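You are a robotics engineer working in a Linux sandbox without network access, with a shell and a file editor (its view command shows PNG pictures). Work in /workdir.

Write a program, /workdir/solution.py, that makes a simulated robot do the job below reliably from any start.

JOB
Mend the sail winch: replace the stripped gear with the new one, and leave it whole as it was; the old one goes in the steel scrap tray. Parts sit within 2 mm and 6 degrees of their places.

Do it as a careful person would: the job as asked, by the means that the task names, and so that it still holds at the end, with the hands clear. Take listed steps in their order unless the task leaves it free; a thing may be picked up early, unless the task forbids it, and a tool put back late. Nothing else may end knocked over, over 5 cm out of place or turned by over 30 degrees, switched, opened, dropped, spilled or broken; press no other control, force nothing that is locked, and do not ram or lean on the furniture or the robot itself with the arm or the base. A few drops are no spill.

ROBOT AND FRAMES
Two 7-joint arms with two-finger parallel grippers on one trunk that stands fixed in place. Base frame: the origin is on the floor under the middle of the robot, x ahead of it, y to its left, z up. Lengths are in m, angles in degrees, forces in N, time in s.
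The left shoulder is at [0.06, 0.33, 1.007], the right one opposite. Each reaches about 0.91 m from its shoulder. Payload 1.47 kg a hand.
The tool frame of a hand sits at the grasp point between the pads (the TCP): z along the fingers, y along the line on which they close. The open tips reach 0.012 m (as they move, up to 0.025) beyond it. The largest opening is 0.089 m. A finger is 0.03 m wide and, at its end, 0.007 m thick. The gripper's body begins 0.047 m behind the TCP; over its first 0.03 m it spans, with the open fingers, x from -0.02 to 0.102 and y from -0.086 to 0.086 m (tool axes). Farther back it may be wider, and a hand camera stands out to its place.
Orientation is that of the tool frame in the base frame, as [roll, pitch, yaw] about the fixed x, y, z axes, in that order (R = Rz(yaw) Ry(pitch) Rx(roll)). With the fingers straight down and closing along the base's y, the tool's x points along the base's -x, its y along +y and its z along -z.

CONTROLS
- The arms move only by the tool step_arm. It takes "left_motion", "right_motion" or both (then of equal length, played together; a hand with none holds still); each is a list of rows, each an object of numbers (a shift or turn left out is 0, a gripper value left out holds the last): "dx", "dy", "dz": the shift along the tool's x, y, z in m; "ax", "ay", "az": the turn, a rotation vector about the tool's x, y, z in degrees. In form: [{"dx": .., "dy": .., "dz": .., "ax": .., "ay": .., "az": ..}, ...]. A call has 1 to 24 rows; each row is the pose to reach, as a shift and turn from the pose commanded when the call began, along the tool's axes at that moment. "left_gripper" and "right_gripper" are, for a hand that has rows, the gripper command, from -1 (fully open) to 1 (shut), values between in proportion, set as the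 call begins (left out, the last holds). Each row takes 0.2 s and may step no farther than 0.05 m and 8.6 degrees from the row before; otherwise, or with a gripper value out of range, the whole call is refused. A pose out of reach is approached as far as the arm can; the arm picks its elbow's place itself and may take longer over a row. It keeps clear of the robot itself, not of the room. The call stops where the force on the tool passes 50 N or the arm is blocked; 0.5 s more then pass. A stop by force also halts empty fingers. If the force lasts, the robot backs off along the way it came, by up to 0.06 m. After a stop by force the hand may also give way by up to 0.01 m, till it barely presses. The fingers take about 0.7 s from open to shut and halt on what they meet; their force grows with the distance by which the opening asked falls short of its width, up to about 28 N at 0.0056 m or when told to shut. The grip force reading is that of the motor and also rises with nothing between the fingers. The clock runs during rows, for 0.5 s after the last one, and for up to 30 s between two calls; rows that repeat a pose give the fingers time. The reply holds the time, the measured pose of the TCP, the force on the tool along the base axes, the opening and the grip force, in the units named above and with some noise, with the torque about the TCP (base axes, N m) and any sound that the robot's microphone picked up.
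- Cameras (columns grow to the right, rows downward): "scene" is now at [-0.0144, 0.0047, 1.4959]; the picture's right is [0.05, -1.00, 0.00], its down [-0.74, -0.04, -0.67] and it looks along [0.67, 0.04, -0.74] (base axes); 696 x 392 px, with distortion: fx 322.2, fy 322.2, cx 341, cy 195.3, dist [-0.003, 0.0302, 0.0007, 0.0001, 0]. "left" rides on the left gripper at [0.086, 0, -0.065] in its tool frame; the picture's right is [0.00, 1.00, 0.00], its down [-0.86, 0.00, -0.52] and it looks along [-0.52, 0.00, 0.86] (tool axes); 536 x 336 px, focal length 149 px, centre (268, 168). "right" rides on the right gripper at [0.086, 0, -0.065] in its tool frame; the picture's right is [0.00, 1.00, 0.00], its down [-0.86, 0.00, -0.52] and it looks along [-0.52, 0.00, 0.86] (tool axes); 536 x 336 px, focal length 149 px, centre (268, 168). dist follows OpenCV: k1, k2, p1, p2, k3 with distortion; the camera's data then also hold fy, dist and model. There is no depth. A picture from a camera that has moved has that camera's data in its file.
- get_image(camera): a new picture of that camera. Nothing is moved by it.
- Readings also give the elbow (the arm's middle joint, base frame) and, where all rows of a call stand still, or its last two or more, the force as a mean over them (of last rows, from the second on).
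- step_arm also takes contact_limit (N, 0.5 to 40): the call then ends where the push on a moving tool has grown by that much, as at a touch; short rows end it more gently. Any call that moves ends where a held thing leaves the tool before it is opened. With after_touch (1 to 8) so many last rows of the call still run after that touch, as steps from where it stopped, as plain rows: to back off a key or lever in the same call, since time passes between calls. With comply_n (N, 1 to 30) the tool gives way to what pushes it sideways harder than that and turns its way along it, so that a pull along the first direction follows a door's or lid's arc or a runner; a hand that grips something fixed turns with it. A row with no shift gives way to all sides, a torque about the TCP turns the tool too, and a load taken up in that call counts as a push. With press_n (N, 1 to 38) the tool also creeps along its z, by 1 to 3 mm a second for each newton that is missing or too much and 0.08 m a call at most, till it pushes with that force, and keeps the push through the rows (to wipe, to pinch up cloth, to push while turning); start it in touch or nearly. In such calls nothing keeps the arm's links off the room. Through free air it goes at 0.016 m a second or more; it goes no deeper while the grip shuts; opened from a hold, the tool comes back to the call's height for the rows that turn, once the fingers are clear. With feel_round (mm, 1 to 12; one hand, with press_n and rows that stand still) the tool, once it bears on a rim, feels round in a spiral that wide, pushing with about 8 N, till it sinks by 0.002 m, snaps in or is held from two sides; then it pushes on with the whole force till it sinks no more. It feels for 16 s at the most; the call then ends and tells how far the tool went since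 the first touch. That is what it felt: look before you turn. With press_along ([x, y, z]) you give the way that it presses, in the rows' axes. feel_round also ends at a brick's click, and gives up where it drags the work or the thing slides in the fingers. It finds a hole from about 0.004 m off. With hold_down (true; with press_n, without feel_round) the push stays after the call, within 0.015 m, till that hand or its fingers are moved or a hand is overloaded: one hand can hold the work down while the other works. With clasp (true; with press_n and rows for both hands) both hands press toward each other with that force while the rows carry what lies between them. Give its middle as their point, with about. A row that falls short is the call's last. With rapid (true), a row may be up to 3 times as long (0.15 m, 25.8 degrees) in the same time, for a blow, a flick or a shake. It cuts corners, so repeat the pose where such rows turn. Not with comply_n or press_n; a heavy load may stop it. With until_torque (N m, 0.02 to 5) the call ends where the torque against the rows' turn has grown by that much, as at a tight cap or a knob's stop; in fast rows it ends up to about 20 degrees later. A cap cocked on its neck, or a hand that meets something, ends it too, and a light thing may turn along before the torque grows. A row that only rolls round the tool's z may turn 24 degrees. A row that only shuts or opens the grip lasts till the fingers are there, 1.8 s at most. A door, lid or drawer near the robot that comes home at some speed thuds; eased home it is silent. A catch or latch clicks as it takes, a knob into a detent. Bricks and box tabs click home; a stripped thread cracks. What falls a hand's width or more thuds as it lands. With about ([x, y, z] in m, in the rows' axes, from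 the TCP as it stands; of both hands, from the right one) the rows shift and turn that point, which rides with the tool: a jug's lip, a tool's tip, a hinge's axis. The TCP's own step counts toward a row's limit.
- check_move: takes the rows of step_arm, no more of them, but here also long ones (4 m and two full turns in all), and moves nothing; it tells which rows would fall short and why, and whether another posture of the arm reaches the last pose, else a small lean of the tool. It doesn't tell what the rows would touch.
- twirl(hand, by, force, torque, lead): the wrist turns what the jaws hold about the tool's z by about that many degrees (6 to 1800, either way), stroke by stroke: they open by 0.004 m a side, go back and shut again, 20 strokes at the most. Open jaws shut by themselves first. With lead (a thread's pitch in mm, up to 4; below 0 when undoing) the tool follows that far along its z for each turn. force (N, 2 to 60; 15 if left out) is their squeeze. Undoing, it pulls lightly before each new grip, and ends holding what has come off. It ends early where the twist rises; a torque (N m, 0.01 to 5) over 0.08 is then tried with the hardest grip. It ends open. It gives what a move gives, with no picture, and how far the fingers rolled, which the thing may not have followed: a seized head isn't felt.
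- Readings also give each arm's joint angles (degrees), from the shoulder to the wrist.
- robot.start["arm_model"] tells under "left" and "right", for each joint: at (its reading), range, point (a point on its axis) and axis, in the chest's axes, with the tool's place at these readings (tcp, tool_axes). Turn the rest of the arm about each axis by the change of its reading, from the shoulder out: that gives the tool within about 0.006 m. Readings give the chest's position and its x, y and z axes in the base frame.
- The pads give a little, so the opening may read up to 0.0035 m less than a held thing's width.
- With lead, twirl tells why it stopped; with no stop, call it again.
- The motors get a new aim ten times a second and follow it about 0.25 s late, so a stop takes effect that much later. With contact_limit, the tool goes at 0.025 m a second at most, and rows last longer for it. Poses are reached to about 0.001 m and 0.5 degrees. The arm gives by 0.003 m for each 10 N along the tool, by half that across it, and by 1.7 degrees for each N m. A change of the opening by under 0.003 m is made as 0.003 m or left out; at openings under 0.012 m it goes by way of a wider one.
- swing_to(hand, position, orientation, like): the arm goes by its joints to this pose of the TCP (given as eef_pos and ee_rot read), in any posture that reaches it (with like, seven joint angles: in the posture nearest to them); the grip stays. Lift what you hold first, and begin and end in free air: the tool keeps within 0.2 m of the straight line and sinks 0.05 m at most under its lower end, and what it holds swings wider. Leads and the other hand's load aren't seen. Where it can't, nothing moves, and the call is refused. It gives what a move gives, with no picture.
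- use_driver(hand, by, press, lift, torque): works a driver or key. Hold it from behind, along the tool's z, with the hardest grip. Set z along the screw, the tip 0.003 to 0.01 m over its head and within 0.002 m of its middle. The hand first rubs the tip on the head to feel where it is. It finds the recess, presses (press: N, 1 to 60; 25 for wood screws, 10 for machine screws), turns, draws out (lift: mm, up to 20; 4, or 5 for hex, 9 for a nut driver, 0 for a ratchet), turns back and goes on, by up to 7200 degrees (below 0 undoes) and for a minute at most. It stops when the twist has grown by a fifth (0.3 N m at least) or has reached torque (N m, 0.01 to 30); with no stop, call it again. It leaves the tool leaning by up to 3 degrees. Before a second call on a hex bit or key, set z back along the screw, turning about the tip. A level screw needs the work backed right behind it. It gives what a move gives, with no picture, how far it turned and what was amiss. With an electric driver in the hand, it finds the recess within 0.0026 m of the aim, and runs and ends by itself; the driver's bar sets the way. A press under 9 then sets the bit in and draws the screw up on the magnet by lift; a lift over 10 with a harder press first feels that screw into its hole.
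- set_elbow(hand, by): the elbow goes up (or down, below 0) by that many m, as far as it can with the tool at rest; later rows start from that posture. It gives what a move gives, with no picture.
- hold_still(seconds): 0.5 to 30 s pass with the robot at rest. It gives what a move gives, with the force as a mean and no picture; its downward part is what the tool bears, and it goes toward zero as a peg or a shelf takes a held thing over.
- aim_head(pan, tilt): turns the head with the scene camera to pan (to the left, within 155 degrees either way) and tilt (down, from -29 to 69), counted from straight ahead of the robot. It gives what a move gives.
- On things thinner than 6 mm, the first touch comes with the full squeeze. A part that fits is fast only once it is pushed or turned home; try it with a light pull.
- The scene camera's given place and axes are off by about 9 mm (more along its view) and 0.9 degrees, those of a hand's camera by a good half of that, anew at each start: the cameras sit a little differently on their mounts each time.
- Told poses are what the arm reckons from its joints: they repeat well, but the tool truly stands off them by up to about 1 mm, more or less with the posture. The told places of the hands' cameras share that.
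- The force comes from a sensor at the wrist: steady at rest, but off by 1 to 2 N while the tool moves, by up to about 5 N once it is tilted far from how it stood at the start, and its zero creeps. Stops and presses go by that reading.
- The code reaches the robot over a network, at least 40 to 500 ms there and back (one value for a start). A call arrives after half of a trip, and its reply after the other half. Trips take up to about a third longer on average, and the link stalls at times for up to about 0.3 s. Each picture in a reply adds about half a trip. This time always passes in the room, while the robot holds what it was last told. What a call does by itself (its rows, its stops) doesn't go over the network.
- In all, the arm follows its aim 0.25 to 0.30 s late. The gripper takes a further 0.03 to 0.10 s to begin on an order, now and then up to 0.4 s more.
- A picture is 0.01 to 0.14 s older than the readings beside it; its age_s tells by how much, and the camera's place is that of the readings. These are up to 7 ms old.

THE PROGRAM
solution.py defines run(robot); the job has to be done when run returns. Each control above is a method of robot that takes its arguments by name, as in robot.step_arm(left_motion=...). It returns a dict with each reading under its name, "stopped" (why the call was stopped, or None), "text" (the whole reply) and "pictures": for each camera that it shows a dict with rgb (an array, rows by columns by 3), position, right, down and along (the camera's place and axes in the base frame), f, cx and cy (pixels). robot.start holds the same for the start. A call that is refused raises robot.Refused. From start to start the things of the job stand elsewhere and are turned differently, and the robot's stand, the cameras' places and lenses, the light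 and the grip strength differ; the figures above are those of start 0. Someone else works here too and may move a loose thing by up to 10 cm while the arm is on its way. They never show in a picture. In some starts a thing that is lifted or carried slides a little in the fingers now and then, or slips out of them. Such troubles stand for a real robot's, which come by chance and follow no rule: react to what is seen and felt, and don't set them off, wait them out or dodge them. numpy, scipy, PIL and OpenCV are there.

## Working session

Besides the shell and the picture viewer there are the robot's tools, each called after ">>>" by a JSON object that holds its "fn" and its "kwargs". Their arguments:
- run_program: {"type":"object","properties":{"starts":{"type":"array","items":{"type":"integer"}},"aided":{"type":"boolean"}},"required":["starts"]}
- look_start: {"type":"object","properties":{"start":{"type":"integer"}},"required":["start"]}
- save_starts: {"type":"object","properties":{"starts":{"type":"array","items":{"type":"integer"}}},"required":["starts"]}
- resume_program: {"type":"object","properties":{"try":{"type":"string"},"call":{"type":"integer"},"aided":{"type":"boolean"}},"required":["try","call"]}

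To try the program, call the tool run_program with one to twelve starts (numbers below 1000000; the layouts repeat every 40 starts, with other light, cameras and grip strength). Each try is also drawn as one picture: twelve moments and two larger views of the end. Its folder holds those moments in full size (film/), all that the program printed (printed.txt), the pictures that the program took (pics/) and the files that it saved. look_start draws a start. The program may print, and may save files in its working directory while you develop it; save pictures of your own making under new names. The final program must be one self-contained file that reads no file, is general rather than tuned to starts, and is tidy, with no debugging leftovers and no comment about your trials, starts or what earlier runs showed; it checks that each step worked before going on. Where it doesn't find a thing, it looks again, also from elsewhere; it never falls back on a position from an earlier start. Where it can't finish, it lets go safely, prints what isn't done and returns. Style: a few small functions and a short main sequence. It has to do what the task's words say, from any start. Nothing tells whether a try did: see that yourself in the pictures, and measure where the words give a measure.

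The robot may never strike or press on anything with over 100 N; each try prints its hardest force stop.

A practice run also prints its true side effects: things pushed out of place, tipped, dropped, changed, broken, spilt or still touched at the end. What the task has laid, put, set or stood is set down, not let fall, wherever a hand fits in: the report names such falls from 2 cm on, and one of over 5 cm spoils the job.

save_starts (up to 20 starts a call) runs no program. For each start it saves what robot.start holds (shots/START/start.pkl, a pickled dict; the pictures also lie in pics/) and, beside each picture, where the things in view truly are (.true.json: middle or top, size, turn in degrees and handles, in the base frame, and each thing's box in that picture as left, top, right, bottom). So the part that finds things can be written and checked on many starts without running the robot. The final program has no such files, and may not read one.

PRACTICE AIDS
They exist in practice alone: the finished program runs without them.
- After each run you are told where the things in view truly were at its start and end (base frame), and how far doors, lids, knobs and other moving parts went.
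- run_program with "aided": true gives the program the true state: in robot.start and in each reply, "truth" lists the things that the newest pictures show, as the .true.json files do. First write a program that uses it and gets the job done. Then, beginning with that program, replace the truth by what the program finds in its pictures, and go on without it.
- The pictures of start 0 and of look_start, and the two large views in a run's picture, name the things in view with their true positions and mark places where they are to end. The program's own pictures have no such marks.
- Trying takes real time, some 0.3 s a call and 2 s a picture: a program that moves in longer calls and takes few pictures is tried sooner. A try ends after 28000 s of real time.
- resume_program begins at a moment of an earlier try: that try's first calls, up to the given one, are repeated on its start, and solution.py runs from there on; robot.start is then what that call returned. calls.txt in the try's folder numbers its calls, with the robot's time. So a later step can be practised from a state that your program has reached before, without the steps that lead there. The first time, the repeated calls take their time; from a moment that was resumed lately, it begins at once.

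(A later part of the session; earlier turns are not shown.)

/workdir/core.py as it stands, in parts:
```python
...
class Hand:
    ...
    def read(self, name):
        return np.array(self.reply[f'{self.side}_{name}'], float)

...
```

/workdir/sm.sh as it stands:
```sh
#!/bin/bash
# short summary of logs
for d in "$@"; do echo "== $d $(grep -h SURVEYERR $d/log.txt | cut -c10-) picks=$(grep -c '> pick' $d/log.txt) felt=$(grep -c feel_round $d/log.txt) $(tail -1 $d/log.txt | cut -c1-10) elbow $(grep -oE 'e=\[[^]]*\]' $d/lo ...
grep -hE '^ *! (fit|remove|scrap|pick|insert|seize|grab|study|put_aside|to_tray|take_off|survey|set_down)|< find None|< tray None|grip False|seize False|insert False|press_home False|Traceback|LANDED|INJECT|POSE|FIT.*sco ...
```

```bash
cd /workdir && N=16 ./sm.sh runs/044_start212 | cut -c1-150; grep -E 'FIT|< plan|< grab|grip |seize' runs/044_start212/log.txt | head -16 | cut -c1-170; diff core_v5.py core.py
```

```text
== runs/044_start212  picks=3 felt=3 END t=594  elbow -0.31 -0.08
 FIT new gear at [-62. -92. 0.] score 0.53 views to 5
 POSE [-62. -94. 11.] tilt 137 ('true', [-60.0, -94.0, 11.0], 90)
 < seize False t=272 p=[-60.8 -93. 60.3]
 POSE [-96. 105. 12.] tilt 92 ('true', [-97.0, 105.0, 11.0], 90)
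 POSE [191. 95. 9.] tilt 6 ('true', [191.0, 95.0, 7.0], 0)
      FIT new gear at [-62. -92.   0.] score 0.53 views to 5
      FIT new gear at [-62. -92.   0.] score 0.92 views to 5
      < plan ([ 0.7488 -0.1921  0.7727], 349.9000, 0) 
        < grip True t=270 p=[-61.9 -93.1  35.3] h=-99.9 l=-0.1 w=0.0156 F=[ 0.1 -0.5  0.3] e=[-0.29  1.1 ]
      < seize False t=272 p=[-60.8 -93.   60.3] h=-100.2 l=-0.0 w=0.0156 F=[ 0.   0.2 -0.2] e=[-0.29  1.11]
    < grab 0 t=273 p=[-61.2 -93.5 124.6] h=-100.2 l=-0.1 w=0.0156 F=[0. 0. 0.] e=[-0.29  1.12]
      FIT new gear at [-96. 104.   0.] score 0.90 views to 10
      < plan ([ 0.5505 -0.2258  0.7733], 259.9000, 0) 
        < grip True t=342 p=[-96.  104.6  33.4] h=170.1 l=-0.0 w=0.0224 F=[-0.1  0.  -0.3] e=[-0.3   1.26]
      < seize True t=344 p=[-95.6 104.2  58.7] h=170.2 l=0.0 w=0.0224 F=[-0.3  0.2 -0.1] e=[-0.3   1.26]
    < grab -78 t=345 p=[-95.2 105.1 124.2] h=170.2 l=0.0 w=0.0224 F=[-0.3 -0.1 -0.1] e=[-0.31  1.28]
      FIT new gear at [192.  94.   0.] score 0.90 views to 15
    < plan ([0.5614 0.0608 0.7723], 89.9000, 0) 
    < plan ([0.5612 0.0614 0.7723], 89.9000, 0) 
    < plan ([0.5614 0.0616 0.7723], 89.9000, 0) 
    < plan ([0.5608 0.0616 0.7723], 89.9000, 0) 
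310c310,311
<     return 1 - (misfit(x)[:len(shown)] ** 2).sum() / (np.maximum(shown, 0).sum() + 1), middle, rot
---
>     coloured = np.maximum(shown, 0).sum()
>     return (coloured - (misfit(x)[:len(shown)] ** 2).sum()) / (coloured + 60), middle, rot
571a573,580
>     def only_new(self, view, colour):
>         """The view with a colour left only where the bench was bare at first, and so not on the board."""
>         cells, mask = view.project(self.floor[self.was_bare]).round().astype(int), view.colour[colour] & False
>         columns, rows = cells[((cells >= 0) & (cells < mask.shape[::-1])).all(1)].T
>         mask[rows, columns] = True
>         view.colour[colour] &= grown(mask, 2)
>         return view
> 
585c594,597
<                 score, middle, rot = fit_pose(list(self.circle(place, 0.105 if part in GEARS else 0.145)), part, place)
---
>                 views = list(self.circle(place, 0.105 if part in GEARS else 0.145))
>                 score, middle, rot = fit_pose(views, part, place)
>                 if score < 0.7:
>                     score, middle, rot = fit_pose([self.only_new(near, part.colour) for near in views], part, place)
614c626,627
<                 poses.append((cost + 30 * self.crowding(part, foot, heading), pos, heading, lean))
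---
>                 cost += 30 * self.crowding(part, foot, heading) + 40 * (clear < -0.005)
>                 poses.append((cost, pos, heading, lean))
```

```bash
cd /workdir && cp core.py solution.py && awk 'length>120' solution.py; grep -cE 'truth|pickle|INJECT' solution.py; wc -l solution.py; python3 -c "import ast;ast.parse(open('solution.py').read())"; sed -n 1,450p solution.py
```

```text
0
866 solution.py
"""Mends the sail winch: drum and cover off, stripped gear to the scrap tray, new gear, cover and drum on."""
from collections import namedtuple
from contextlib import suppress

import cv2
import numpy as np
from scipy.optimize import least_squares
from scipy.spatial.transform import Rotation

UP = np.array([0.0, 0.0, 1.0])
SHOULDER = {'left': np.array([0.06, 0.33, 1.007]), 'right': np.array([0.06, -0.33, 1.007])}
TIP = 0.0255     # how far the nearly shut fingertips reach beyond the TCP
OPEN = 0.089     # the widest opening
POKE = 0.014     # the opening at which the fingertips feel and press
SPARE = 0.014    # how much wider than a part the fingers open to take it
TRAVEL = 0.125   # height of the TCP over the bench at which a held part clears the winch
ABSENT = -0.003  # fingertips that get this far past a part's top have not met it
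CELL = 0.002     # cell size of the map of the bench


class Trouble(Exception):
    """The job cannot go on."""


class Mishap(Trouble):
    """A part has left the fingers, or cannot be taken as it lies."""


# ---------------------------------------------------------------- geometry

def unit(heading):
    return np.array([np.cos(np.radians(heading)), np.sin(np.radians(heading)), 0.0])


def bearing(vector):
    return np.degrees(np.arctan2(vector[1], vector[0]))


def wrap(angle):
    return (angle + 180) % 360 - 180


def axes(heading):
    return np.array([unit(heading), unit(heading + 90), UP])


def placed(points, at, heading):
    return points @ axes(heading) + at


def apart(a, b):
    return np.linalg.norm((a - b)[..., :2], axis=-1)


def attitude(heading, lean):
    """Fingers down, the camera looking toward the heading, the fingertips leaning that way too."""
    return Rotation.from_euler('ZY', [heading, 180 - lean], degrees=True)


def lattice(half_x, half_y, cell):
    x, y = np.meshgrid(*(np.arange(-h, h + cell / 2, cell) for h in (half_x, half_y)), indexing='ij')
    return np.dstack([x, y, 0 * x])


def peak(scores, places):
    return places[np.unravel_index(scores.argmax(), scores.shape)]


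def cylinder(radius, *heights):
    return np.array([radius * unit(a) + z * UP for a in range(0, 360, 10) for z in heights])


def box(length, width, height):
    return np.array([(x * length, y * width, z) for x in (-0.5, 0.5) for y in (-0.5, 0.5) for z in (0, height)])


# seat: the part's foot in the winch's frame (x toward the drum, z up from the bench)
# top, grip: height of its top face, and of the fingertips that hold it, over its foot
# lead: how far it slides on to its seat; pull: the most force that may be used to take it off
# shape: the corners of its convex pieces
Part = namedtuple('Part', 'name colour width top grip lead pull seat shape')
DRUM = Part('drum', 'red', 0.0378, 0.015, 0.003, 0.009, 40, (0.0212, 0, 0.0705), [cylinder(0.019, 0, 0.015)])
COVER = Part('cover', 'blue', 0.036, 0.0245, 0.0075, 0.034, 40, (0, 0, 0.0455), [box(0.0735, 0.0357, 0.0245)])
OLD = Part('stripped gear', 'brown', 0.0226, 0.012, 0.0068, 0.017, 15, (0.0032, 0, 0.049),
           [cylinder(0.0115, 0.006, 0.012), cylinder(0.0045, 0, 0.014)])
NEW = OLD._replace(name='new gear', colour='grey')
GEARS = OLD, NEW
PEG, TRAY_FLOOR = 0.020, 0.004   # heights at which a gear rests on its peg and in the tray


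# ---------------------------------------------------------------- seeing

def pixels(image, px):
    flat = px.reshape(len(px), -1, 2).astype('f4')
    return cv2.remap(image.astype('f4'), flat, None, cv2.INTER_LINEAR).reshape(px.shape[:-1] + image.shape[2:])


def grown(mask, by):
    return cv2.distanceTransform((~mask).astype('u1'), cv2.DIST_L2, 3) <= by


def share(layer, kernel):
    """The mean of a map under a kernel's shape, at every cell."""
    return cv2.filter2D(layer, -1, (kernel / kernel.sum()).astype('f4'), borderType=cv2.BORDER_CONSTANT)


def room_in(bare):
    """How far each cell of a map lies from anything but bare bench."""
    bare = cv2.medianBlur((bare > 0.5).astype('u1'), 3)
    return cv2.distanceTransform(np.pad(bare, 1), cv2.DIST_L2, 5)[1:-1, 1:-1] * CELL


def gap(px, corners):
    """How far pixels lie outside the convex hull of the corners."""
    hull = corners[cv2.convexHull(corners.astype('f4'), returnPoints=False)[:, 0]]
    along = np.roll(hull, -1, 0) - hull
    out = along[:, ::-1] * [1, -1] / (np.linalg.norm(along, axis=1, keepdims=True) + 1e-9)
    return (px @ out.T - (hull * out).sum(1)).max(1)


def area(px):
    return cv2.contourArea(cv2.convexHull(px.astype('f4')))


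def solve(misfit, guess):
    """Robust least squares, for unknowns in mm and degrees and a misfit in pixels."""
    def slope(x):
        here = misfit(x)
        return np.array([(misfit(x + 0.02 * e) - here) / 0.02 for e in np.eye(len(x))]).T
    for scale in (2.0, 0.4):
        guess = least_squares(misfit, guess, slope, loss='cauchy', f_scale=scale, ftol=1e-5, max_nfev=40).x
    return guess


class View:
    """A picture with its camera, sorted into colours after balancing it on the green bench."""

    def __init__(self, picture, mount=np.zeros(6)):
        self.told = np.array([picture[k] for k in ('right', 'down', 'along')]), np.array(picture['position'])
        self.f, self.centre = picture['f'], np.array([picture['cx'], picture['cy']])
        self.correct(mount)
        self.rgb = picture['rgb'].astype('f4')
        self.soft = cv2.GaussianBlur(self.rgb, (0, 0), 0.7)
        r, g, b = cv2.split(self.soft)
        bench = (2 * g - r - b > 0.24 * g) & (g > r) & (g > b) & (g > 30)
        if bench.any():
            r, g, b = cv2.split(self.soft * np.float32([82, 100, 83]) / np.median(self.soft[bench], 0))
        warm, yellow = (r - g) / (r + g + b + 30), (g - b) / (r + g + b + 30)
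        self.colour = dict(red=(warm > 0.06) & (warm - yellow > 0.06),
                           blue=(yellow < -0.045) & (warm < 0.02),
                           green=(warm < -0.03) & (yellow > 0.02),
                           brown=(warm > 0.048) & (yellow > 0.6 * warm),
                           yellow=(abs(warm - 0.025) < 0.023) & (yellow > 0.055) & (g > 50),
                           grey=(abs(warm - 0.005) < 0.033) & (abs(yellow - 0.025) < 0.045) & (g > 18),
                           white=(abs(warm) < 0.028) & (abs(yellow - 0.015) < 0.035) & (g > 85))

    def correct(self, mount):
        """Applies the camera's offset on its mount: a shift in mm and a turn in degrees."""
        told, origin = self.told
        self.axes, self.origin = cv2.Rodrigues(np.radians(mount[3:]))[0] @ told, origin + mount[:3] @ told / 1000

    def project(self, points):
        p = (points - self.origin) @ self.axes.T
        return p[..., :2] / np.maximum(p[..., 2:], 1e-3) * self.f + self.centre

    def ray(self, px):
        return np.r_[(px - self.centre) / self.f, 1] @ self.axes

    def at_height(self, px, z):
        return self.origin + self.ray(px) * (z - self.origin[2]) / min(self.ray(px)[2], -1e-3)

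    def seen(self, colour, points):
        return pixels(self.colour[colour], self.project(points))

    def blobs(self, colour):
        n, labels, stats, middles = cv2.connectedComponentsWithStats(self.colour[colour].astype('u1'))
        return [(labels == i, middles[i]) for i in range(1, n) if stats[i, cv2.CC_STAT_AREA] >= 25]

    def outline(self, mask):
        """Points on the convex parts of a blob's edge, half way between the colours inside and outside."""
        contours = cv2.findContours(mask.astype('u1'), cv2.RETR_EXTERNAL, cv2.CHAIN_APPROX_NONE)[0]
        edge = np.concatenate(contours)[:, 0].astype(float)
        edge = edge[gap(edge, edge) > -1.2]
        out = -pixels(np.dstack(np.gradient(cv2.GaussianBlur(mask.astype('f4'), (0, 0), 1.5))[::-1]), edge)
        out /= np.linalg.norm(out, axis=1, keepdims=True) + 1e-9
        colour = pixels(self.rgb, edge[:, None] + out[:, None] * np.linspace(-2.5, 2, 10)[:, None])
        colour -= colour[:, -1:]
        inside = np.clip((colour * colour[:, :1]).sum(-1) / ((colour[:, :1] ** 2).sum(-1) + 1e-6), 0, 1)
        return edge + out * (0.5 * inside.sum(1, keepdims=True) - 2.75)


def spot_winch(view):
    """A red drum on a blue cover with bench around them, unlike the drawings: (drum, cover, place, heading)."""
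    best, found = 0.1, None
    for red, middle in view.blobs('red'):
        radius, near = np.sqrt(red.sum() / np.pi), grown(red, 4)
        blue = np.any([red & False] + [mask for mask, _ in view.blobs('blue') if (mask & near).any()], axis=0)
        if blue.sum() > 0.25 * red.sum():
            score = view.colour['green'][grown(red, 4 * radius) & ~grown(red, 1.5 * radius)].mean()
            if score > best:
                drum = view.origin + view.ray(middle) * view.f * 0.0215 / radius
                heading = bearing(drum - view.at_height(np.argwhere(blue).mean(0)[::-1], drum[2] - 0.014))
                best, found = score, (red, blue, drum - 0.0212 * unit(heading) - 0.08 * UP, heading)
    return found


def fit_winch(views, at, heading, height_known):
    """Fits the winch's place and heading, and the camera's offset on its mount, to the views of it."""
    sightings = [(view, found) for view in views for found in [spot_winch(view)] if found]
    edges = [(view, part, view.outline(mask)) for view, found in sightings for part, mask in zip((DRUM, COVER), found)]

    def misfit(x):
        for view in views:
            view.correct(x[4:])
        shown = [gap(edge, view.project(placed(part.shape[0] + part.seat, at + x[:3] / 1000, heading + x[3])))
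                 for view, part, edge in edges]
        level = x[2] if height_known else x[4:7] @ views[0].told[0][:, 2]
        return np.concatenate(shown + [x[4:] / [20, 20, 20, 2, 2, 2], np.full(100, level)])
    x = solve(misfit, np.zeros(10))
    if len(sightings) < len(views) - 1 or np.median(abs(misfit(x))) > 0.7:
        raise Trouble('the winch is not seen clearly')
    return at + x[:3] / 1000, heading + x[3], x[4:]


def find_body(view, part, z, allowed):
    """The drum or the cover with its foot at height z: (score, foot, heading)."""
    found = [(0, None, 0)]
    for mask, middle in view.blobs(part.colour):
        at = view.at_height(middle, z + 0.7 * part.top) - 0.7 * part.top * UP
        if not allowed(at):
            continue
        edge = view.outline(mask)

        def corners(x):
            return view.project(placed(part.shape[0], at + [x[0] / 1000, x[1] / 1000, 0], x[2]))
        x = min(([0, 0, a] for a in range(0, 180, 15)), key=lambda x: abs(gap(edge, corners(x))).sum())
        x = solve(lambda x: gap(edge, corners(x)), x)
        foot, size = at + [x[0] / 1000, x[1] / 1000, 0], area(edge) / area(corners(x)) + 1e-6
        end = lattice(0.004, 0.008, CELL) + [0.02, 0, part.top]
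        heading = max((x[2], x[2] + 180), key=lambda h: view.seen(part.colour, placed(end, foot, h)).mean())
        found.append(((abs(gap(edge, corners(x))) < 1.5).mean() * min(size, 1 / size), foot, heading))
    return max(found, key=lambda f: f[0])


def find_gear(view, colour, floor, likely):
    """A gear of this colour standing on the likely cells of a map: (score, foot, heading)."""
    r = np.linalg.norm(lattice(0.03, 0.03, CELL), axis=-1)
    face = floor + OLD.top * UP
    ground = sum(view.seen(c, face) for c in ('green', 'brown', 'yellow'))
    if colour == 'brown':
        ground = 1 - view.seen(colour, face)
    score = share(view.seen(colour, face), r < 0.0105) * share(ground, abs(r - 0.022) < 0.008) * likely
    middle = centre_gear(view, peak(score, face)) if colour == 'white' else peak(score, face)
    return score.max(), middle - OLD.top * UP, 0


def centre_gear(view, middle):
    """Where the pale face drops off to the rim and to the dark bore most evenly."""
    trials = (middle + lattice(0.004, 0.004, 0.0002)).reshape(-1, 1, 3)
    spokes = np.array([unit(a) for a in range(0, 360, 6)])

    def drop(pale, dark, rise):
        a, b = (pixels(view.soft[..., 2], view.project(trials + r * spokes + rise * UP)) for r in (pale, dark))
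        return np.tanh(3 * (a - b) / (a + b + 1)).mean(1)
    return trials[np.argmax(drop(0.01, 0.0122, 0) + drop(0.0024, 0.0005, 0.002)), 0]


def find_tray(view, floor):
    """The steel tray with its yellow label: (score, the middle of its floor)."""
    label, steel = view.seen('yellow', floor + TRAY_FLOOR * UP), 1 - view.seen('green', floor + 0.016 * UP)
    scores = []
    for heading in range(0, 360, 10):
        x, y, _ = np.moveaxis(lattice(0.074, 0.074, CELL) @ axes(heading).T, -1, 0)
        rim, tag = np.maximum(abs(x) - 0.048, abs(y) - 0.038), np.maximum(abs(x) - 0.03, abs(y + 0.012) - 0.009)
        scores.append(np.maximum(share(label, tag < 0) - share(label, (tag > 0) & (rim < 0)), 0)
                      * (share(steel, abs(rim + 0.006) < 0.006) - share(steel, abs(rim - 0.006) < 0.006)))
    score = np.max(scores, axis=0)
    return score.max(), peak(score, floor) + TRAY_FLOOR * UP


def fit_pose(views, part, rough):
    """How a part lies over a rough place on the bench, from its silhouettes: (score, middle, rotation)."""
    pieces = part.shape - np.mean(part.shape, (0, 1))
    size = np.linalg.norm(pieces, axis=-1).max()
    heights = np.arange(0, 0.036 if part in GEARS else 0.11, CELL)
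    trials = rough + lattice(size + 0.01, size + 0.01, CELL)[:, :, None] + heights[:, None] * UP
    labels = [view.colour[part.colour] - 1.0 * view.colour['green'] for view in views]
    at = peak(sum(pixels(cv2.GaussianBlur(label, (0, 0), 400 * size), view.project(trials))
                  for view, label in zip(views, labels)), trials)
    window = lattice(1.5, 1.5, 0.06).reshape(-1, 3)[:, :2] * size
    patches = [view.project(at) + window * view.f / np.linalg.norm(at - view.origin) for view in views]
    shown = np.concatenate([pixels(label, px) for label, px in zip(labels, patches)])

    def turn(x):
        return Rotation.from_euler('ZXZ', x[3:], degrees=True)

    def misfit(x):
        body = pieces @ turn(x).as_matrix().T + at + x[:3] / 1000
        out = [np.min([gap(px, view.project(piece)) for piece in body], 0) for view, px in zip(views, patches)]
        covered, afloat = (1 - np.tanh(np.concatenate(out))) / 2, np.tanh(400 * (body[..., 2].min() - rough[2]))
        return np.r_[abs(shown) * covered - np.maximum(shown, 0), np.full(400, afloat / 2)]

    def error(x):
        return (misfit(x) ** 2).sum()
    starts = [min((np.r_[0, 0, 0, yaw, tilt, 0] for yaw in range(0, 360, 20)), key=error) for tilt in (10, 40, 90, 170)]
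    x = min((solve(misfit, start) for start in starts), key=error)
    middle, rot = at + x[:3] / 1000, turn(x)
    if part not in GEARS and sum(shows_top(view, part, middle, rot) for view in views) < 0:
        rot = rot * Rotation.from_euler('x', np.pi)
    coloured = np.maximum(shown, 0).sum()
    return (coloured - (misfit(x)[:len(shown)] ** 2).sum()) / (coloured + 60), middle, rot


def shows_top(view, part, middle, rot):
    """Over 0 if the cover's label is on its top, or the drum's bore underneath, when it is turned so."""
    up = rot.apply(UP)
    facing = up @ (view.origin - middle)
    face = middle + (lattice(0.012, 0.012, CELL) + np.sign(facing) * part.top / 2 * UP) @ rot.as_matrix().T
    if part is COVER:
        return facing * (view.seen('grey', face).mean() - 0.2)
    if abs(up[2]) < 0.4:   # a drum on its rim hides its bore, but one half turned over faces away from the robot
        return up[:2] @ middle[:2]
    red = pixels(view.soft[..., 0], view.project(face)) + 1
    return facing * (0.22 - np.ptp(red[4:9, 4:9]) / np.median(red))


# ---------------------------------------------------------------- moving

class Hand:
    """One arm with its gripper and camera. Poses are a TCP position, a heading and a lean."""

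    def __init__(self, robot, side, reply):
        self.robot, self.side, self.reply = robot, side, reply
        self.sign = 1 if side == 'left' else -1
        self.mount, self.holds, self.snapped = np.zeros(6), None, False

    def read(self, name):
        return np.array(self.reply[f'{self.side}_{name}'], float)

    pos = property(lambda self: self.read('eef_pos'))
    rot = property(lambda self: Rotation.from_euler('xyz', self.read('ee_rot'), degrees=True))
    heading = property(lambda self: bearing(self.rot.apply([0, 1, 0])) - 90)
    lean = property(lambda self: np.degrees(np.arcsin(self.rot.apply(UP) @ unit(self.heading))))

    def look(self):
        return View(self.robot.get_image(camera=self.side)['pictures'][self.side], self.mount)

    def step(self, rows, opening=None, **how):
        """Plays rows; tells whether a touch ended them."""
        if opening is not None:
            how[f'{self.side}_gripper'] = float(np.clip(1 - 2 * opening / OPEN, -1, 1))
        self.reply = self.robot.step_arm(**{f'{self.side}_motion': rows}, **how)
        heard = ' '.join(line for line in self.reply['text'].split('\n') if 'heard' in line)
        self.snapped = 'snap' in heard or self.snapped and 'pop' not in heard
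        if self.holds and self.read('gripper_width') < 0.7 * self.holds.width:
            self.holds = None
            raise Mishap('a part slipped out of the fingers')
        stop = self.reply['stopped']
        if not stop or 'left the tool' in stop:
            return False
        if not {'contact_limit', 'press_n'} & set(how):
            raise Trouble(f'the arm was stopped: {stop}')
        return True

    def set(self, opening):
        self.holds = None
        self.step([{}] * 3, opening)

    def grip(self, part):
        """Shuts the fingers on a part, and opens them again if it is not there; tells whether it is held."""
        self.set(0)
        if self.read('gripper_width') > 0.3 * part.width:
            self.holds = part._replace(width=self.read('gripper_width'))
        else:
            self.set(part.width + SPARE)
        return bool(self.holds)

    def raise_elbow(self):
        self.reply = self.robot.set_elbow(hand=self.side, by=0.2)

    def tilt(self, lean):
        """Leans the hand where it is, by stages, so that the elbow stays up and does not swing out."""
        pos, heading = self.pos, self.heading
        for angle in np.linspace(self.lean, lean, 4):
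            self.go(pos, heading, angle)
            self.raise_elbow()

    def twist(self, pos, heading):
        """Roughly where the last joint stands in its range of a full turn."""
        return self.sign * (heading - bearing(pos - SHOULDER[self.side])) % 360

    def reaches(self, pos, heading, lean=0):
        along = attitude(heading, lean).apply(UP)
        arm = pos - 0.247 * along - SHOULDER[self.side]
        out = arm - along * (arm @ along)
        return np.linalg.norm(arm - 0.076 * out / np.linalg.norm(out)) < 0.639 and 20 < self.twist(pos, heading) < 340

    def least_lean(self, pos, heading, near=0):
        leans = sorted(range(-30, 31, 2), key=lambda lean: abs(lean - near))
        return next((lean for lean in leans if self.reaches(pos, heading, lean)), None)

    def nearest(self, pos, heading, lean=0):
        """This place, drawn toward the shoulder if the arm would not reach it."""
        places = pos - np.arange(0, 0.3, 0.002)[:, None] * unit(bearing(pos - SHOULDER[self.side]))
        return next((place for place in places if self.reaches(place, heading, lean)), pos)

    def go(self, pos, heading, lean=0, opening=None, within=0.003, **how):
        """Moves straight to a pose, turning the way that the wrist has room; tells whether a touch ended it."""
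        for _ in range(5):
            turn = wrap(heading - self.heading)
            free = self.sign * (self.twist(pos, heading) - self.read('joint angles')[6] - 180)
            turn += 360 * round((free - turn) / 360)
            n = int(max(np.linalg.norm(pos - self.pos) / 0.03, np.hypot(turn, lean - self.lean) / 7.5)) + 1
            rows, here, back = [], self.pos, self.rot.inv()
            for k in np.arange(1, min(n, 22) + 1) / n:
                via, angles = here + k * (pos - here), (self.heading + k * turn, self.lean + k * (lean - self.lean))
                via = self.nearest(via, *angles) if abs(turn) > 20 else via
                row = np.r_[back.apply(via - here), (back * attitude(*angles)).as_rotvec(degrees=True)]
                rows.append(dict(zip(('dx', 'dy', 'dz', 'ax', 'ay', 'az'), row.tolist())))
            if self.step(rows, opening, **how):
                return True
            opening = None
            if n <= 22 and np.abs(pos - self.pos).max() < within:
                break
        if np.linalg.norm(pos - self.pos) > 0.006:
            raise Trouble('a place is out of reach')
        return False

    def visit(self, pos, heading):
        """Looks from this pose, or from as near to it as the arm gets."""
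        self.go(self.nearest(pos, heading), heading, 0, OPEN)
        return self.look()


def hand_corners(opening):
    """Points on the outside of the fingers, the gripper's body and its camera, in the tool's frame."""
    y = opening / 2
    side = [(0.015, y + 0.008, TIP), (0.015, y + 0.02, 0), (0.015, y + 0.035, -0.02), (0.025, y + 0.042, -0.047)]
    camera = [(x, y, -0.047) for x in (0.05, 0.075, 0.102) for y in (-0.018, 0.018)]
    return np.array([(a * x, b * y, z) for x, y, z in side for a in (-1, 0, 1) for b in (-1, 1)] + camera)


def choose_hand(robot):
    """Finds the winch with the head's camera and draws the farther arm back: (hand, rough place of the winch)."""
    hands = [Hand(robot, side, robot.start) for side in SHOULDER]

    def draw_back(hand):
        hand.go(SHOULDER[hand.side] * [0, 0.85, 0] + [0.33, 0, 1.12], 0)
        for other in hands:
            other.reply = hand.reply
```

```bash
cd /workdir && sed -n 451,900p core.py
```

```text
    found = spot_winch(View(robot.start['pictures']['scene']))
    for pan in (0, 40, -40, 80, -80):
        if not found:
            for hand in hands:
                draw_back(hand)
            robot.aim_head(pan=pan, tilt=48)
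            found = spot_winch(View(robot.get_image(camera='scene')['pictures']['scene']))
    if not found:
        raise Trouble('the winch is not found')
    near, far = sorted(hands, key=lambda hand: apart(SHOULDER[hand.side], found[2]))
    draw_back(far)
    return near, found[2]


# ---------------------------------------------------------------- the job

class Bench:
    """The winch and what lies round it, as worked on by one hand."""

    def __init__(self, hand, at):
        self.hand, self.at, self.axis = hand, at, 0

    def point(self, x, y, z):
        return placed(np.array([x, y, z]), self.at, self.axis)

    def local(self, points):
        return (points - self.at) @ axes(self.axis).T

    def over_seat(self, part, height):
        """The TCP's place when the fingertips stand this high over the foot of the seated part."""
        return self.point(*part.seat) + (height + TIP) * UP

    def survey(self):
        """Measures the winch, the bench's height, the camera's offset and the foot of the board behind."""
        hand = self.hand
        homeward = bearing(SHOULDER[hand.side] - self.at)
        for aside in (0, 0.12, -0.12):
            view = hand.visit(self.at + 0.26 * UP + 0.04 * unit(homeward) + aside * unit(homeward + 90), homeward)
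            found = spot_winch(view)
            if found:
                break
        else:
            raise Trouble('the winch is not found')
        self.at, self.axis, _ = fit_winch([view], *found[2:], False)
        stands = [(0, 0.02, 180), (-0.05, 0.03, 90), (0.07, 0.03, 90), (0.07, 0, 0), (0, 0.06, 0), (0, -0.04, 0)]
        views = [hand.visit(self.point(x, y, 0.145), self.axis + turn) for x, y, turn in stands]
        self.at, self.axis, _ = fit_winch(views, self.at, self.axis, False)
        self.travel(self.over_seat(DRUM, 0), self.axis, 0, POKE, height=0.145)
        self.at[2] += self.feel_top(DRUM, 0.025)
        self.at, self.axis, hand.mount = fit_winch(views, self.at, self.axis, True)
        self.floor = placed(lattice(0.34, 0.22, CELL), self.at, self.axis)
        bare = np.max([view.seen('green', self.floor) for view in views], axis=0)
        self.back = self.local(self.floor[0, np.argmax(bare[145:195].mean(0) > 0.5)])[1]
        self.was_bare = room_in(bare) > 0.005

    def rise(self, height=TRAVEL):
        hand = self.hand
        pos = np.r_[hand.pos[:2], self.at[2] + height]
        if hand.pos[2] < pos[2] - 0.003:
            lean = hand.least_lean(pos, hand.heading, hand.lean)
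            hand.go(pos, hand.heading, hand.lean if lean is None else lean)

    def travel(self, pos, heading, lean=0, opening=None, height=TRAVEL):
        """Goes up, then across till it is over a place."""
        self.rise(height)
        pos = np.r_[pos[:2], self.at[2] + height]
        self.hand.go(pos, heading, self.hand.least_lean(pos, heading, lean) or 0, opening)

    def feel_top(self, part, depth=0.004):
        """Touches the seated part till two touches agree; tells how much higher than its home its top stands."""
        hand, top, heights = self.hand, self.over_seat(part, part.top), []
        while len(heights) < 2 or len(heights) < 5 and np.ptp(heights[-2:]) > 0.0004:
            if heights:
                hand.go(np.r_[top[:2], hand.pos[2] + 0.01], self.axis)
            if not hand.go(top - depth * UP, self.axis, contact_limit=2):
                return -depth
            heights.append(hand.pos[2] - top[2])
        return np.mean(heights[-2:])

    def overviews(self):
        """Yields views of the bench from one place after another, and maps the free room from each."""
        for x, y, turn in ((0, 0.04, 90), (-0.12, 0.04, 90), (0.12, 0.04, 90), (0.05, 0.08, 0), (-0.05, 0.08, 180)):
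            self.rise()
            self.view = self.hand.visit(self.point(x, y, 0.22), self.axis + turn)
            self.room = room_in(self.view.seen('green', self.floor))
            yield self.view

    def circle(self, place, height):
        """Yields views of a place from four sides, keeping away from the board."""
        for heading in bearing(SHOULDER[self.hand.side] - place) + np.array([-135, -45, 45, 135]):
            x, y, _ = self.local(place - 0.04 * unit(heading))
            yield self.hand.visit(self.point(x, max(y, self.back + 0.09), height), heading)
            self.hand.raise_elbow()

    def may_lie(self, part, points):
        """Where a loose part is looked for: before the board, and a gear not among the winch's own."""
        x, y, _ = np.moveaxis(self.local(points), -1, 0)
        off_winch = (abs(x) > 0.06) | (abs(y) > 0.03) | (part not in GEARS)
        return off_winch & (abs(x) < 0.34) & (y > self.back + 0.01) & (y < 0.22)

    def find(self, view, part, near=None):
        """The (foot, heading) of a part that stands upright in this view, or None."""
        def allowed(points):
            return self.may_lie(part, points) & (near is None or apart(points, near) < 0.03)
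        cells = allowed(self.floor)
        if part is NEW:
            score, foot, heading = find_gear(view, 'white', self.floor + PEG * UP, cells)
            if view.seen('brown', foot - 0.008 * UP + lattice(0.024, 0.024, CELL)).mean() < 0.25:
                score, foot, heading = find_gear(view, 'white', self.floor, cells)
        elif part is OLD:
            score, foot, heading = find_gear(view, OLD.colour, self.floor - 0.004 * UP, cells & self.was_bare)
        else:
            score, foot, heading = find_body(view, part, self.at[2], allowed)
        return (foot, heading) if score > 0.55 else None

    def search(self, finder, name):
        for view in self.overviews():
            found = finder(view)
            if found is not None:
                return found
        raise Mishap(f'the {name} is not found')

    def only_new(self, view, colour):
        """The view with a colour left only where the bench was bare at first, and so not on the board."""
        cells, mask = view.project(self.floor[self.was_bare]).round().astype(int), view.colour[colour] & False
        columns, rows = cells[((cells >= 0) & (cells < mask.shape[::-1])).all(1)].T
        mask[rows, columns] = True
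        view.colour[colour] &= grown(mask, 2)
        return view

    def study(self, part):
        """Looks from all sides at one likely place after another till a fallen part fits: (middle, rotation)."""
        tried, likely = [], np.maximum(self.was_bare, 0.4 * self.may_lie(part, self.floor))

        def untried(points):
            return np.all([apart(points, place) > 0.02 for place in tried], 0)
        for view in self.overviews():
            if part in GEARS:
                score, place, _ = find_gear(view, part.colour, self.floor, likely * untried(self.floor))
            else:
                score, place, _ = find_body(view, part, self.at[2], lambda at: self.may_lie(part, at) & untried(at))
            if score > 0.1:
                tried.append(place)
                views = list(self.circle(place, 0.105 if part in GEARS else 0.145))
                score, middle, rot = fit_pose(views, part, place)
                if score < 0.7:
                    score, middle, rot = fit_pose([self.only_new(near, part.colour) for near in views], part, place)
                if score > 0.7:
                    return middle, rot
        raise Trouble(f'the {part.name} is lost')

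    def clearance(self, pos, heading, lean, opening):
        """The hand's distance from the winch and from the board that leans behind it."""
        x, y, z = self.local(pos + attitude(heading, lean).apply(hand_corners(opening))).T
        winch = np.maximum(np.hypot(np.maximum(abs(x) - 0.055, 0), np.maximum(abs(y) - 0.02, 0)), z - 0.08)
        return min(winch.min(), (y - self.back + 0.4 * z).min())

    def crowding(self, part, foot, heading):
        """How much of the bench under the open fingers is taken up by other things."""
        if self.hand.holds or foot[2] > self.at[2] + PEG / 2:
            return 0
        finger = lattice(0.016, 0.004, CELL).reshape(-1, 3) + [0, (part.width + SPARE) / 2 + 0.004, 0]
        under = placed(np.r_[finger, -finger], foot + part.grip * UP, heading)
        own = gap(self.view.project(under), self.view.project(placed(part.shape[0], foot, heading))) < 5
        return np.mean(~own & (self.view.seen('green', under) < 0.5))

    def plan(self, part, foot, headings, toward=np.zeros(3)):
        """The clearest and most upright pose in which the hand holds a part with its foot here."""
        tips, poses = foot + part.grip * UP, []
        for heading in headings:
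            lean = self.hand.least_lean(tips + (TIP + 0.02) * UP, heading)
            if lean is not None:
                pos = tips - attitude(heading, lean).apply(TIP * UP)
                clear = min(self.clearance(pos, heading, lean, part.width + 0.02), 0.012)
                cost = abs(lean) / 4 + abs(wrap(heading - self.axis)) / 90 - 600 * clear - toward @ unit(heading)
                cost += 30 * self.crowding(part, foot, heading) + 40 * (clear < -0.005)
                poses.append((cost, pos, heading, lean))
        if not poses:
            raise Trouble(f'the {part.name} is out of reach')
        return min(poses, key=lambda pose: pose[0])[1:]

    def free_spot(self, level=False):
        """Bare bench near the winch where the upright hand has room, or by the front edge for a level hand."""
        cost = apart(self.floor, self.point(0, 0.05, 0)) - 6 * np.minimum(self.room, 0.062)
        if level:
            cost += 4 * np.maximum(0.09 - self.local(self.floor)[..., 1], 0)
            cost += 4 * np.maximum(0.5 - apart(self.floor, SHOULDER[self.hand.side]), 0)
        for i in np.argsort(cost, axis=None):
            spot = self.floor.reshape(-1, 3)[i]
            if (self.room.flat[i] > 0.04 and self.hand.reaches(spot + TRAVEL * UP, self.axis)
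                    and self.clearance(spot + 0.027 * UP, self.axis, 0, 0.055) > 0.015):
                self.room = np.minimum(self.room, apart(self.floor, spot) - 0.04)
                return spot
        raise Trouble('there is no free room on the bench')

    def take_off(self, part):
        """Draws a part straight up off the winch, a little at a time; tells how high it sat, or None if not there."""
        hand = self.hand
        self.travel(self.over_seat(part, 0), self.axis, 0, POKE, height=0.145)
        high = self.feel_top(part)
        if high < ABSENT:
            return None
        pos = self.over_seat(part, part.grip + high)
        hand.go(pos + (part.top + 0.005) * UP, self.axis)
        hand.set(part.width + SPARE)
        if hand.go(pos, self.axis, contact_limit=5) and hand.pos[2] > pos[2] + 0.002:
            return None
        hand.go(pos, self.axis, within=0.0006)
        slack = hand.read('ft_force')[2]
        if not hand.grip(part):
            return None
        while hand.pos[2] < pos[2] + 0.003:
            if slack - hand.read('ft_force')[2] > part.pull:
                hand.set(part.width + SPARE)
                raise Trouble(f'the {part.name} does not come off')
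            hand.step([{'dz': -0.0015}] * 2)
        self.rise(max(TRAVEL, TRAVEL + high))
        return high

    def set_down(self, pos, heading, lean):
        """Lowers the held part till it bears, and lets go."""
        hand, part = self.hand, self.hand.holds
        hand.go(pos + 0.035 * UP, heading, lean)
        for _ in range(2):
            if hand.pos[2] > pos[2] + 0.003:
                hand.go(pos - 0.008 * UP, heading, lean, contact_limit=2)
        hand.set(part.width + 0.01)
        hand.go(hand.pos + 0.03 * UP, heading, lean)

    def put_aside(self):
        pose = self.plan(self.hand.holds, self.free_spot(), [self.hand.heading])
        self.travel(*pose)
        self.set_down(*pose)

    def seize(self, part, pos, heading, lean):
        """Lowers the fingers round a loose part, as far as they get, and lifts it; tells whether it is held true."""
        hand = self.hand
        short = hand.go(pos, heading, lean, contact_limit=4)
        if short:
            further = 2.6 * (hand.read('gripper_width') - 0.018) ** 2   # what the tips gain in reach as they shut
            pos = hand.pos + (further + 0.001) * UP
        hand.go(pos, heading, lean, within=0.0006)
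        if not hand.grip(part):
            raise Mishap(f'the {part.name} is not gripped')
        if hand.go(pos + 0.025 * UP, heading, lean, contact_limit=15):
            hand.set(part.width + SPARE)
            raise Mishap(f'the {part.name} is caught')
        return not short and abs(lean) < 3 and abs(hand.holds.width - part.width) < 0.003

    def pick(self, part):
        """Takes an upright part, looking again on the way down; tells the heading at which it goes on the winch."""
        hand = self.hand
        for _ in range(4):
            found = self.search(lambda view: self.find(view, part), part.name)
            turns = (found[1], found[1] + 180) if part is COVER else self.axis + np.arange(0, 360, 15)
            pos, heading, lean = self.plan(part, found[0], turns)
            self.travel(pos, heading, lean, part.width + SPARE)
            for look in range(3):
                found = self.find(hand.look(), part, found[0])
                if not found:
                    break
                if part is COVER:
                    heading += wrap(2 * (found[1] - heading)) / 2
                pos, heading, lean = self.plan(part, found[0], [heading])
                if look < 2 and hand.go(pos + 0.03 * UP, heading, lean, contact_limit=4):
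                    raise Mishap(f'the {part.name} is hemmed in')
            else:
                if self.seize(part, pos, heading, lean) or part is OLD:
                    return self.axis + (180 * round((heading - found[1]) / 180) if part is COVER else 0)
                self.put_aside()
        raise Mishap(f'the {part.name} is not gripped')

    def grab(self, part, middle, rot):
        """Takes a part as it lies; tells the lean that brings it nearest to upright."""
        (length, _, up), turns = rot.as_matrix().T, self.axis + np.arange(0, 360, 10)
        if part is COVER:
            turns = bearing(length) + np.array([0, 180])
            if abs(length[2]) < 0.3:
                part, turns = part._replace(width=0.0735), turns + 90
        pos, heading, lean = self.plan(part, middle - (part.grip + 0.004) * UP, turns, -20 * up)
        self.travel(pos, heading, lean, part.width + SPARE, height=0.145)
        self.seize(part, pos, heading, lean)
        self.rise(max(TRAVEL, pos[2] - self.at[2] + 0.03))
        tilt = 180 if up[2] < -0.8 else np.degrees(np.arctan2(-up @ unit(heading), up[2]))
        return max(lean - max(tilt, 0), -78)

    def level_heading(self, spot):
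        """A heading across the front edge at which a level hand keeps its wrist bent and its elbow in."""
        homeward = bearing(self.local(SHOULDER[self.hand.side]) - self.local(spot))
        return self.axis + np.clip(homeward + 45 * self.hand.sign, 65, 115)

    def stand_up(self, part, shift):
        """Turns a fallen part over till it stands upright on the bench; with shift, moves it in any case."""
        for _ in range(6):
            middle, rot = self.study(part)
            if not shift and rot.apply(UP)[2] > 0.985 and middle[2] < self.at[2] + part.top:
                return
            lean, spot, shift = self.grab(part, middle, rot), self.free_spot(level=True), False
            heading = self.level_heading(spot)
            self.travel(spot, heading)
            self.hand.tilt(lean)
            self.set_down(spot - attitude(heading, lean).apply(TIP * UP) + 0.008 * UP, heading, lean)
            self.rise()
            self.hand.tilt(0)
        raise Trouble(f'the {part.name} does not stand')

    def insert(self, part, heading):
        """Lowers the held part on to its seat, feeling for the pin if it bears early; tells whether it went on."""
        hand, pos = self.hand, self.over_seat(part, part.grip)
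        self.travel(pos, heading)
        hand.go(pos + (part.lead + 0.006) * UP, heading, within=0.0005)
        hand.snapped = False
        hand.go(pos - 0.002 * UP, heading, contact_limit=3)
        if hand.pos[2] > pos[2] + 0.004:
            hand.step([{}] * 3, press_n=4, feel_round=4)
        return hand.pos[2] < pos[2] + 0.6 * part.lead

    def press_home(self, part):
        """Lets go and presses the part with the fingertips till it snaps; tells whether it then sits at home."""
        hand, over = self.hand, self.over_seat(part, part.top + 0.014)
        hand.set(part.width + 0.012)
        hand.go(over, hand.heading)
        hand.go(over, self.axis, 0, POKE)
        if self.feel_top(part) < ABSENT:
            return False
        for force in (4,) if part is NEW else (8, 14, 20, 28, 38):
            if not hand.snapped:
                hand.step([{}] * 6, press_n=force, comply_n=2)
        hand.go(over, self.axis)
        return ABSENT < self.feel_top(part) < (0.0012 if hand.snapped or part is NEW else 0.0005)

    def remove(self, part, shift=False):
        """Gets a part from the winch, or from where it fell, to stand upright on the bench."""
        for _ in range(4):
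            with suppress(Mishap):
                next(self.overviews())
                high = self.take_off(part)
                if high is not None:
                    self.put_aside()
                if high is None or high > 0.003:
                    self.stand_up(part, shift)
                return
        raise Trouble(f'the {part.name} cannot be held')

    def tray(self, view):
        """The middle of the tray's floor and whether the stripped gear lies in it, or None."""
        score, middle = find_tray(view, self.floor)
        gear = find_gear(view, OLD.colour, self.floor + TRAY_FLOOR * UP, apart(self.floor, middle) < 0.04)
        return (middle, gear[0] > 0.4) if score > 0.15 else None

    def to_tray(self, tray):
        """Sets the held gear in the tray, looking again on the way down."""
        for height in (TRAVEL, 0.08):
            pos, heading, lean = self.plan(OLD, tray, self.axis + np.arange(0, 360, 15))
            self.travel(pos, heading, lean)
            self.hand.go(np.r_[pos[:2], self.at[2] + height], heading, self.hand.lean)
            tray = (self.tray(self.hand.look()) or [tray])[0]
        self.set_down(*self.plan(OLD, tray, [heading]))

    def scrap(self, winch_open):
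        """Sees to it that the stripped gear lies in the tray."""
        for _ in range(5):
            tray, done = self.search(self.tray, 'tray')
            if done:
                return
            with suppress(Mishap):
                if not winch_open or self.take_off(OLD) is None:
                    self.pick(OLD)
                self.to_tray(tray)
        raise Trouble('the stripped gear is not in the tray')

    def fit(self, part):
        """Fetches a part and seats it on the winch; where that fails, it is stood on the bench and taken anew."""
        for attempt in range(6):
            if attempt:
                self.remove(part, shift=attempt > 1)
            with suppress(Mishap):
                if not self.insert(part, self.pick(part)):
                    self.put_aside()
                elif self.press_home(part):
                    return
        raise Trouble(f'the {part.name} does not go home')

    def withdraw(self):
        """Sets down whatever is held and lifts the open hand clear."""
        hand = self.hand
        for attempt in range(3):
            with suppress(Trouble, hand.robot.Refused):
                if attempt:
                    hand.raise_elbow()
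                if hand.holds and attempt < 2:
                    self.put_aside()
                elif hand.holds:
                    self.set_down(np.r_[hand.pos[:2], self.at[2] + TIP], hand.heading, hand.lean)
                self.rise(0.2)
                hand.set(OPEN)
                return


def run(robot):
    steps = [('take off the drum', Bench.remove, DRUM), ('take off the cover', Bench.remove, COVER),
             ('scrap the stripped gear', Bench.scrap, True), ('fit the new gear', Bench.fit, NEW),
             ('refit the cover', Bench.fit, COVER), ('refit the drum', Bench.fit, DRUM),
             ('check the tray', Bench.scrap, False)]
    bench = None
    try:
        bench = Bench(*choose_hand(robot))
        bench.survey()
        while steps:
            _, action, what = steps[0]
            action(bench, what)
            steps.pop(0)
    except (Trouble, robot.Refused) as trouble:
        print(f'Stopped: {trouble}. Not done: {", ".join(step[0] for step in steps)}.')
    if bench:
        bench.withdraw()
```

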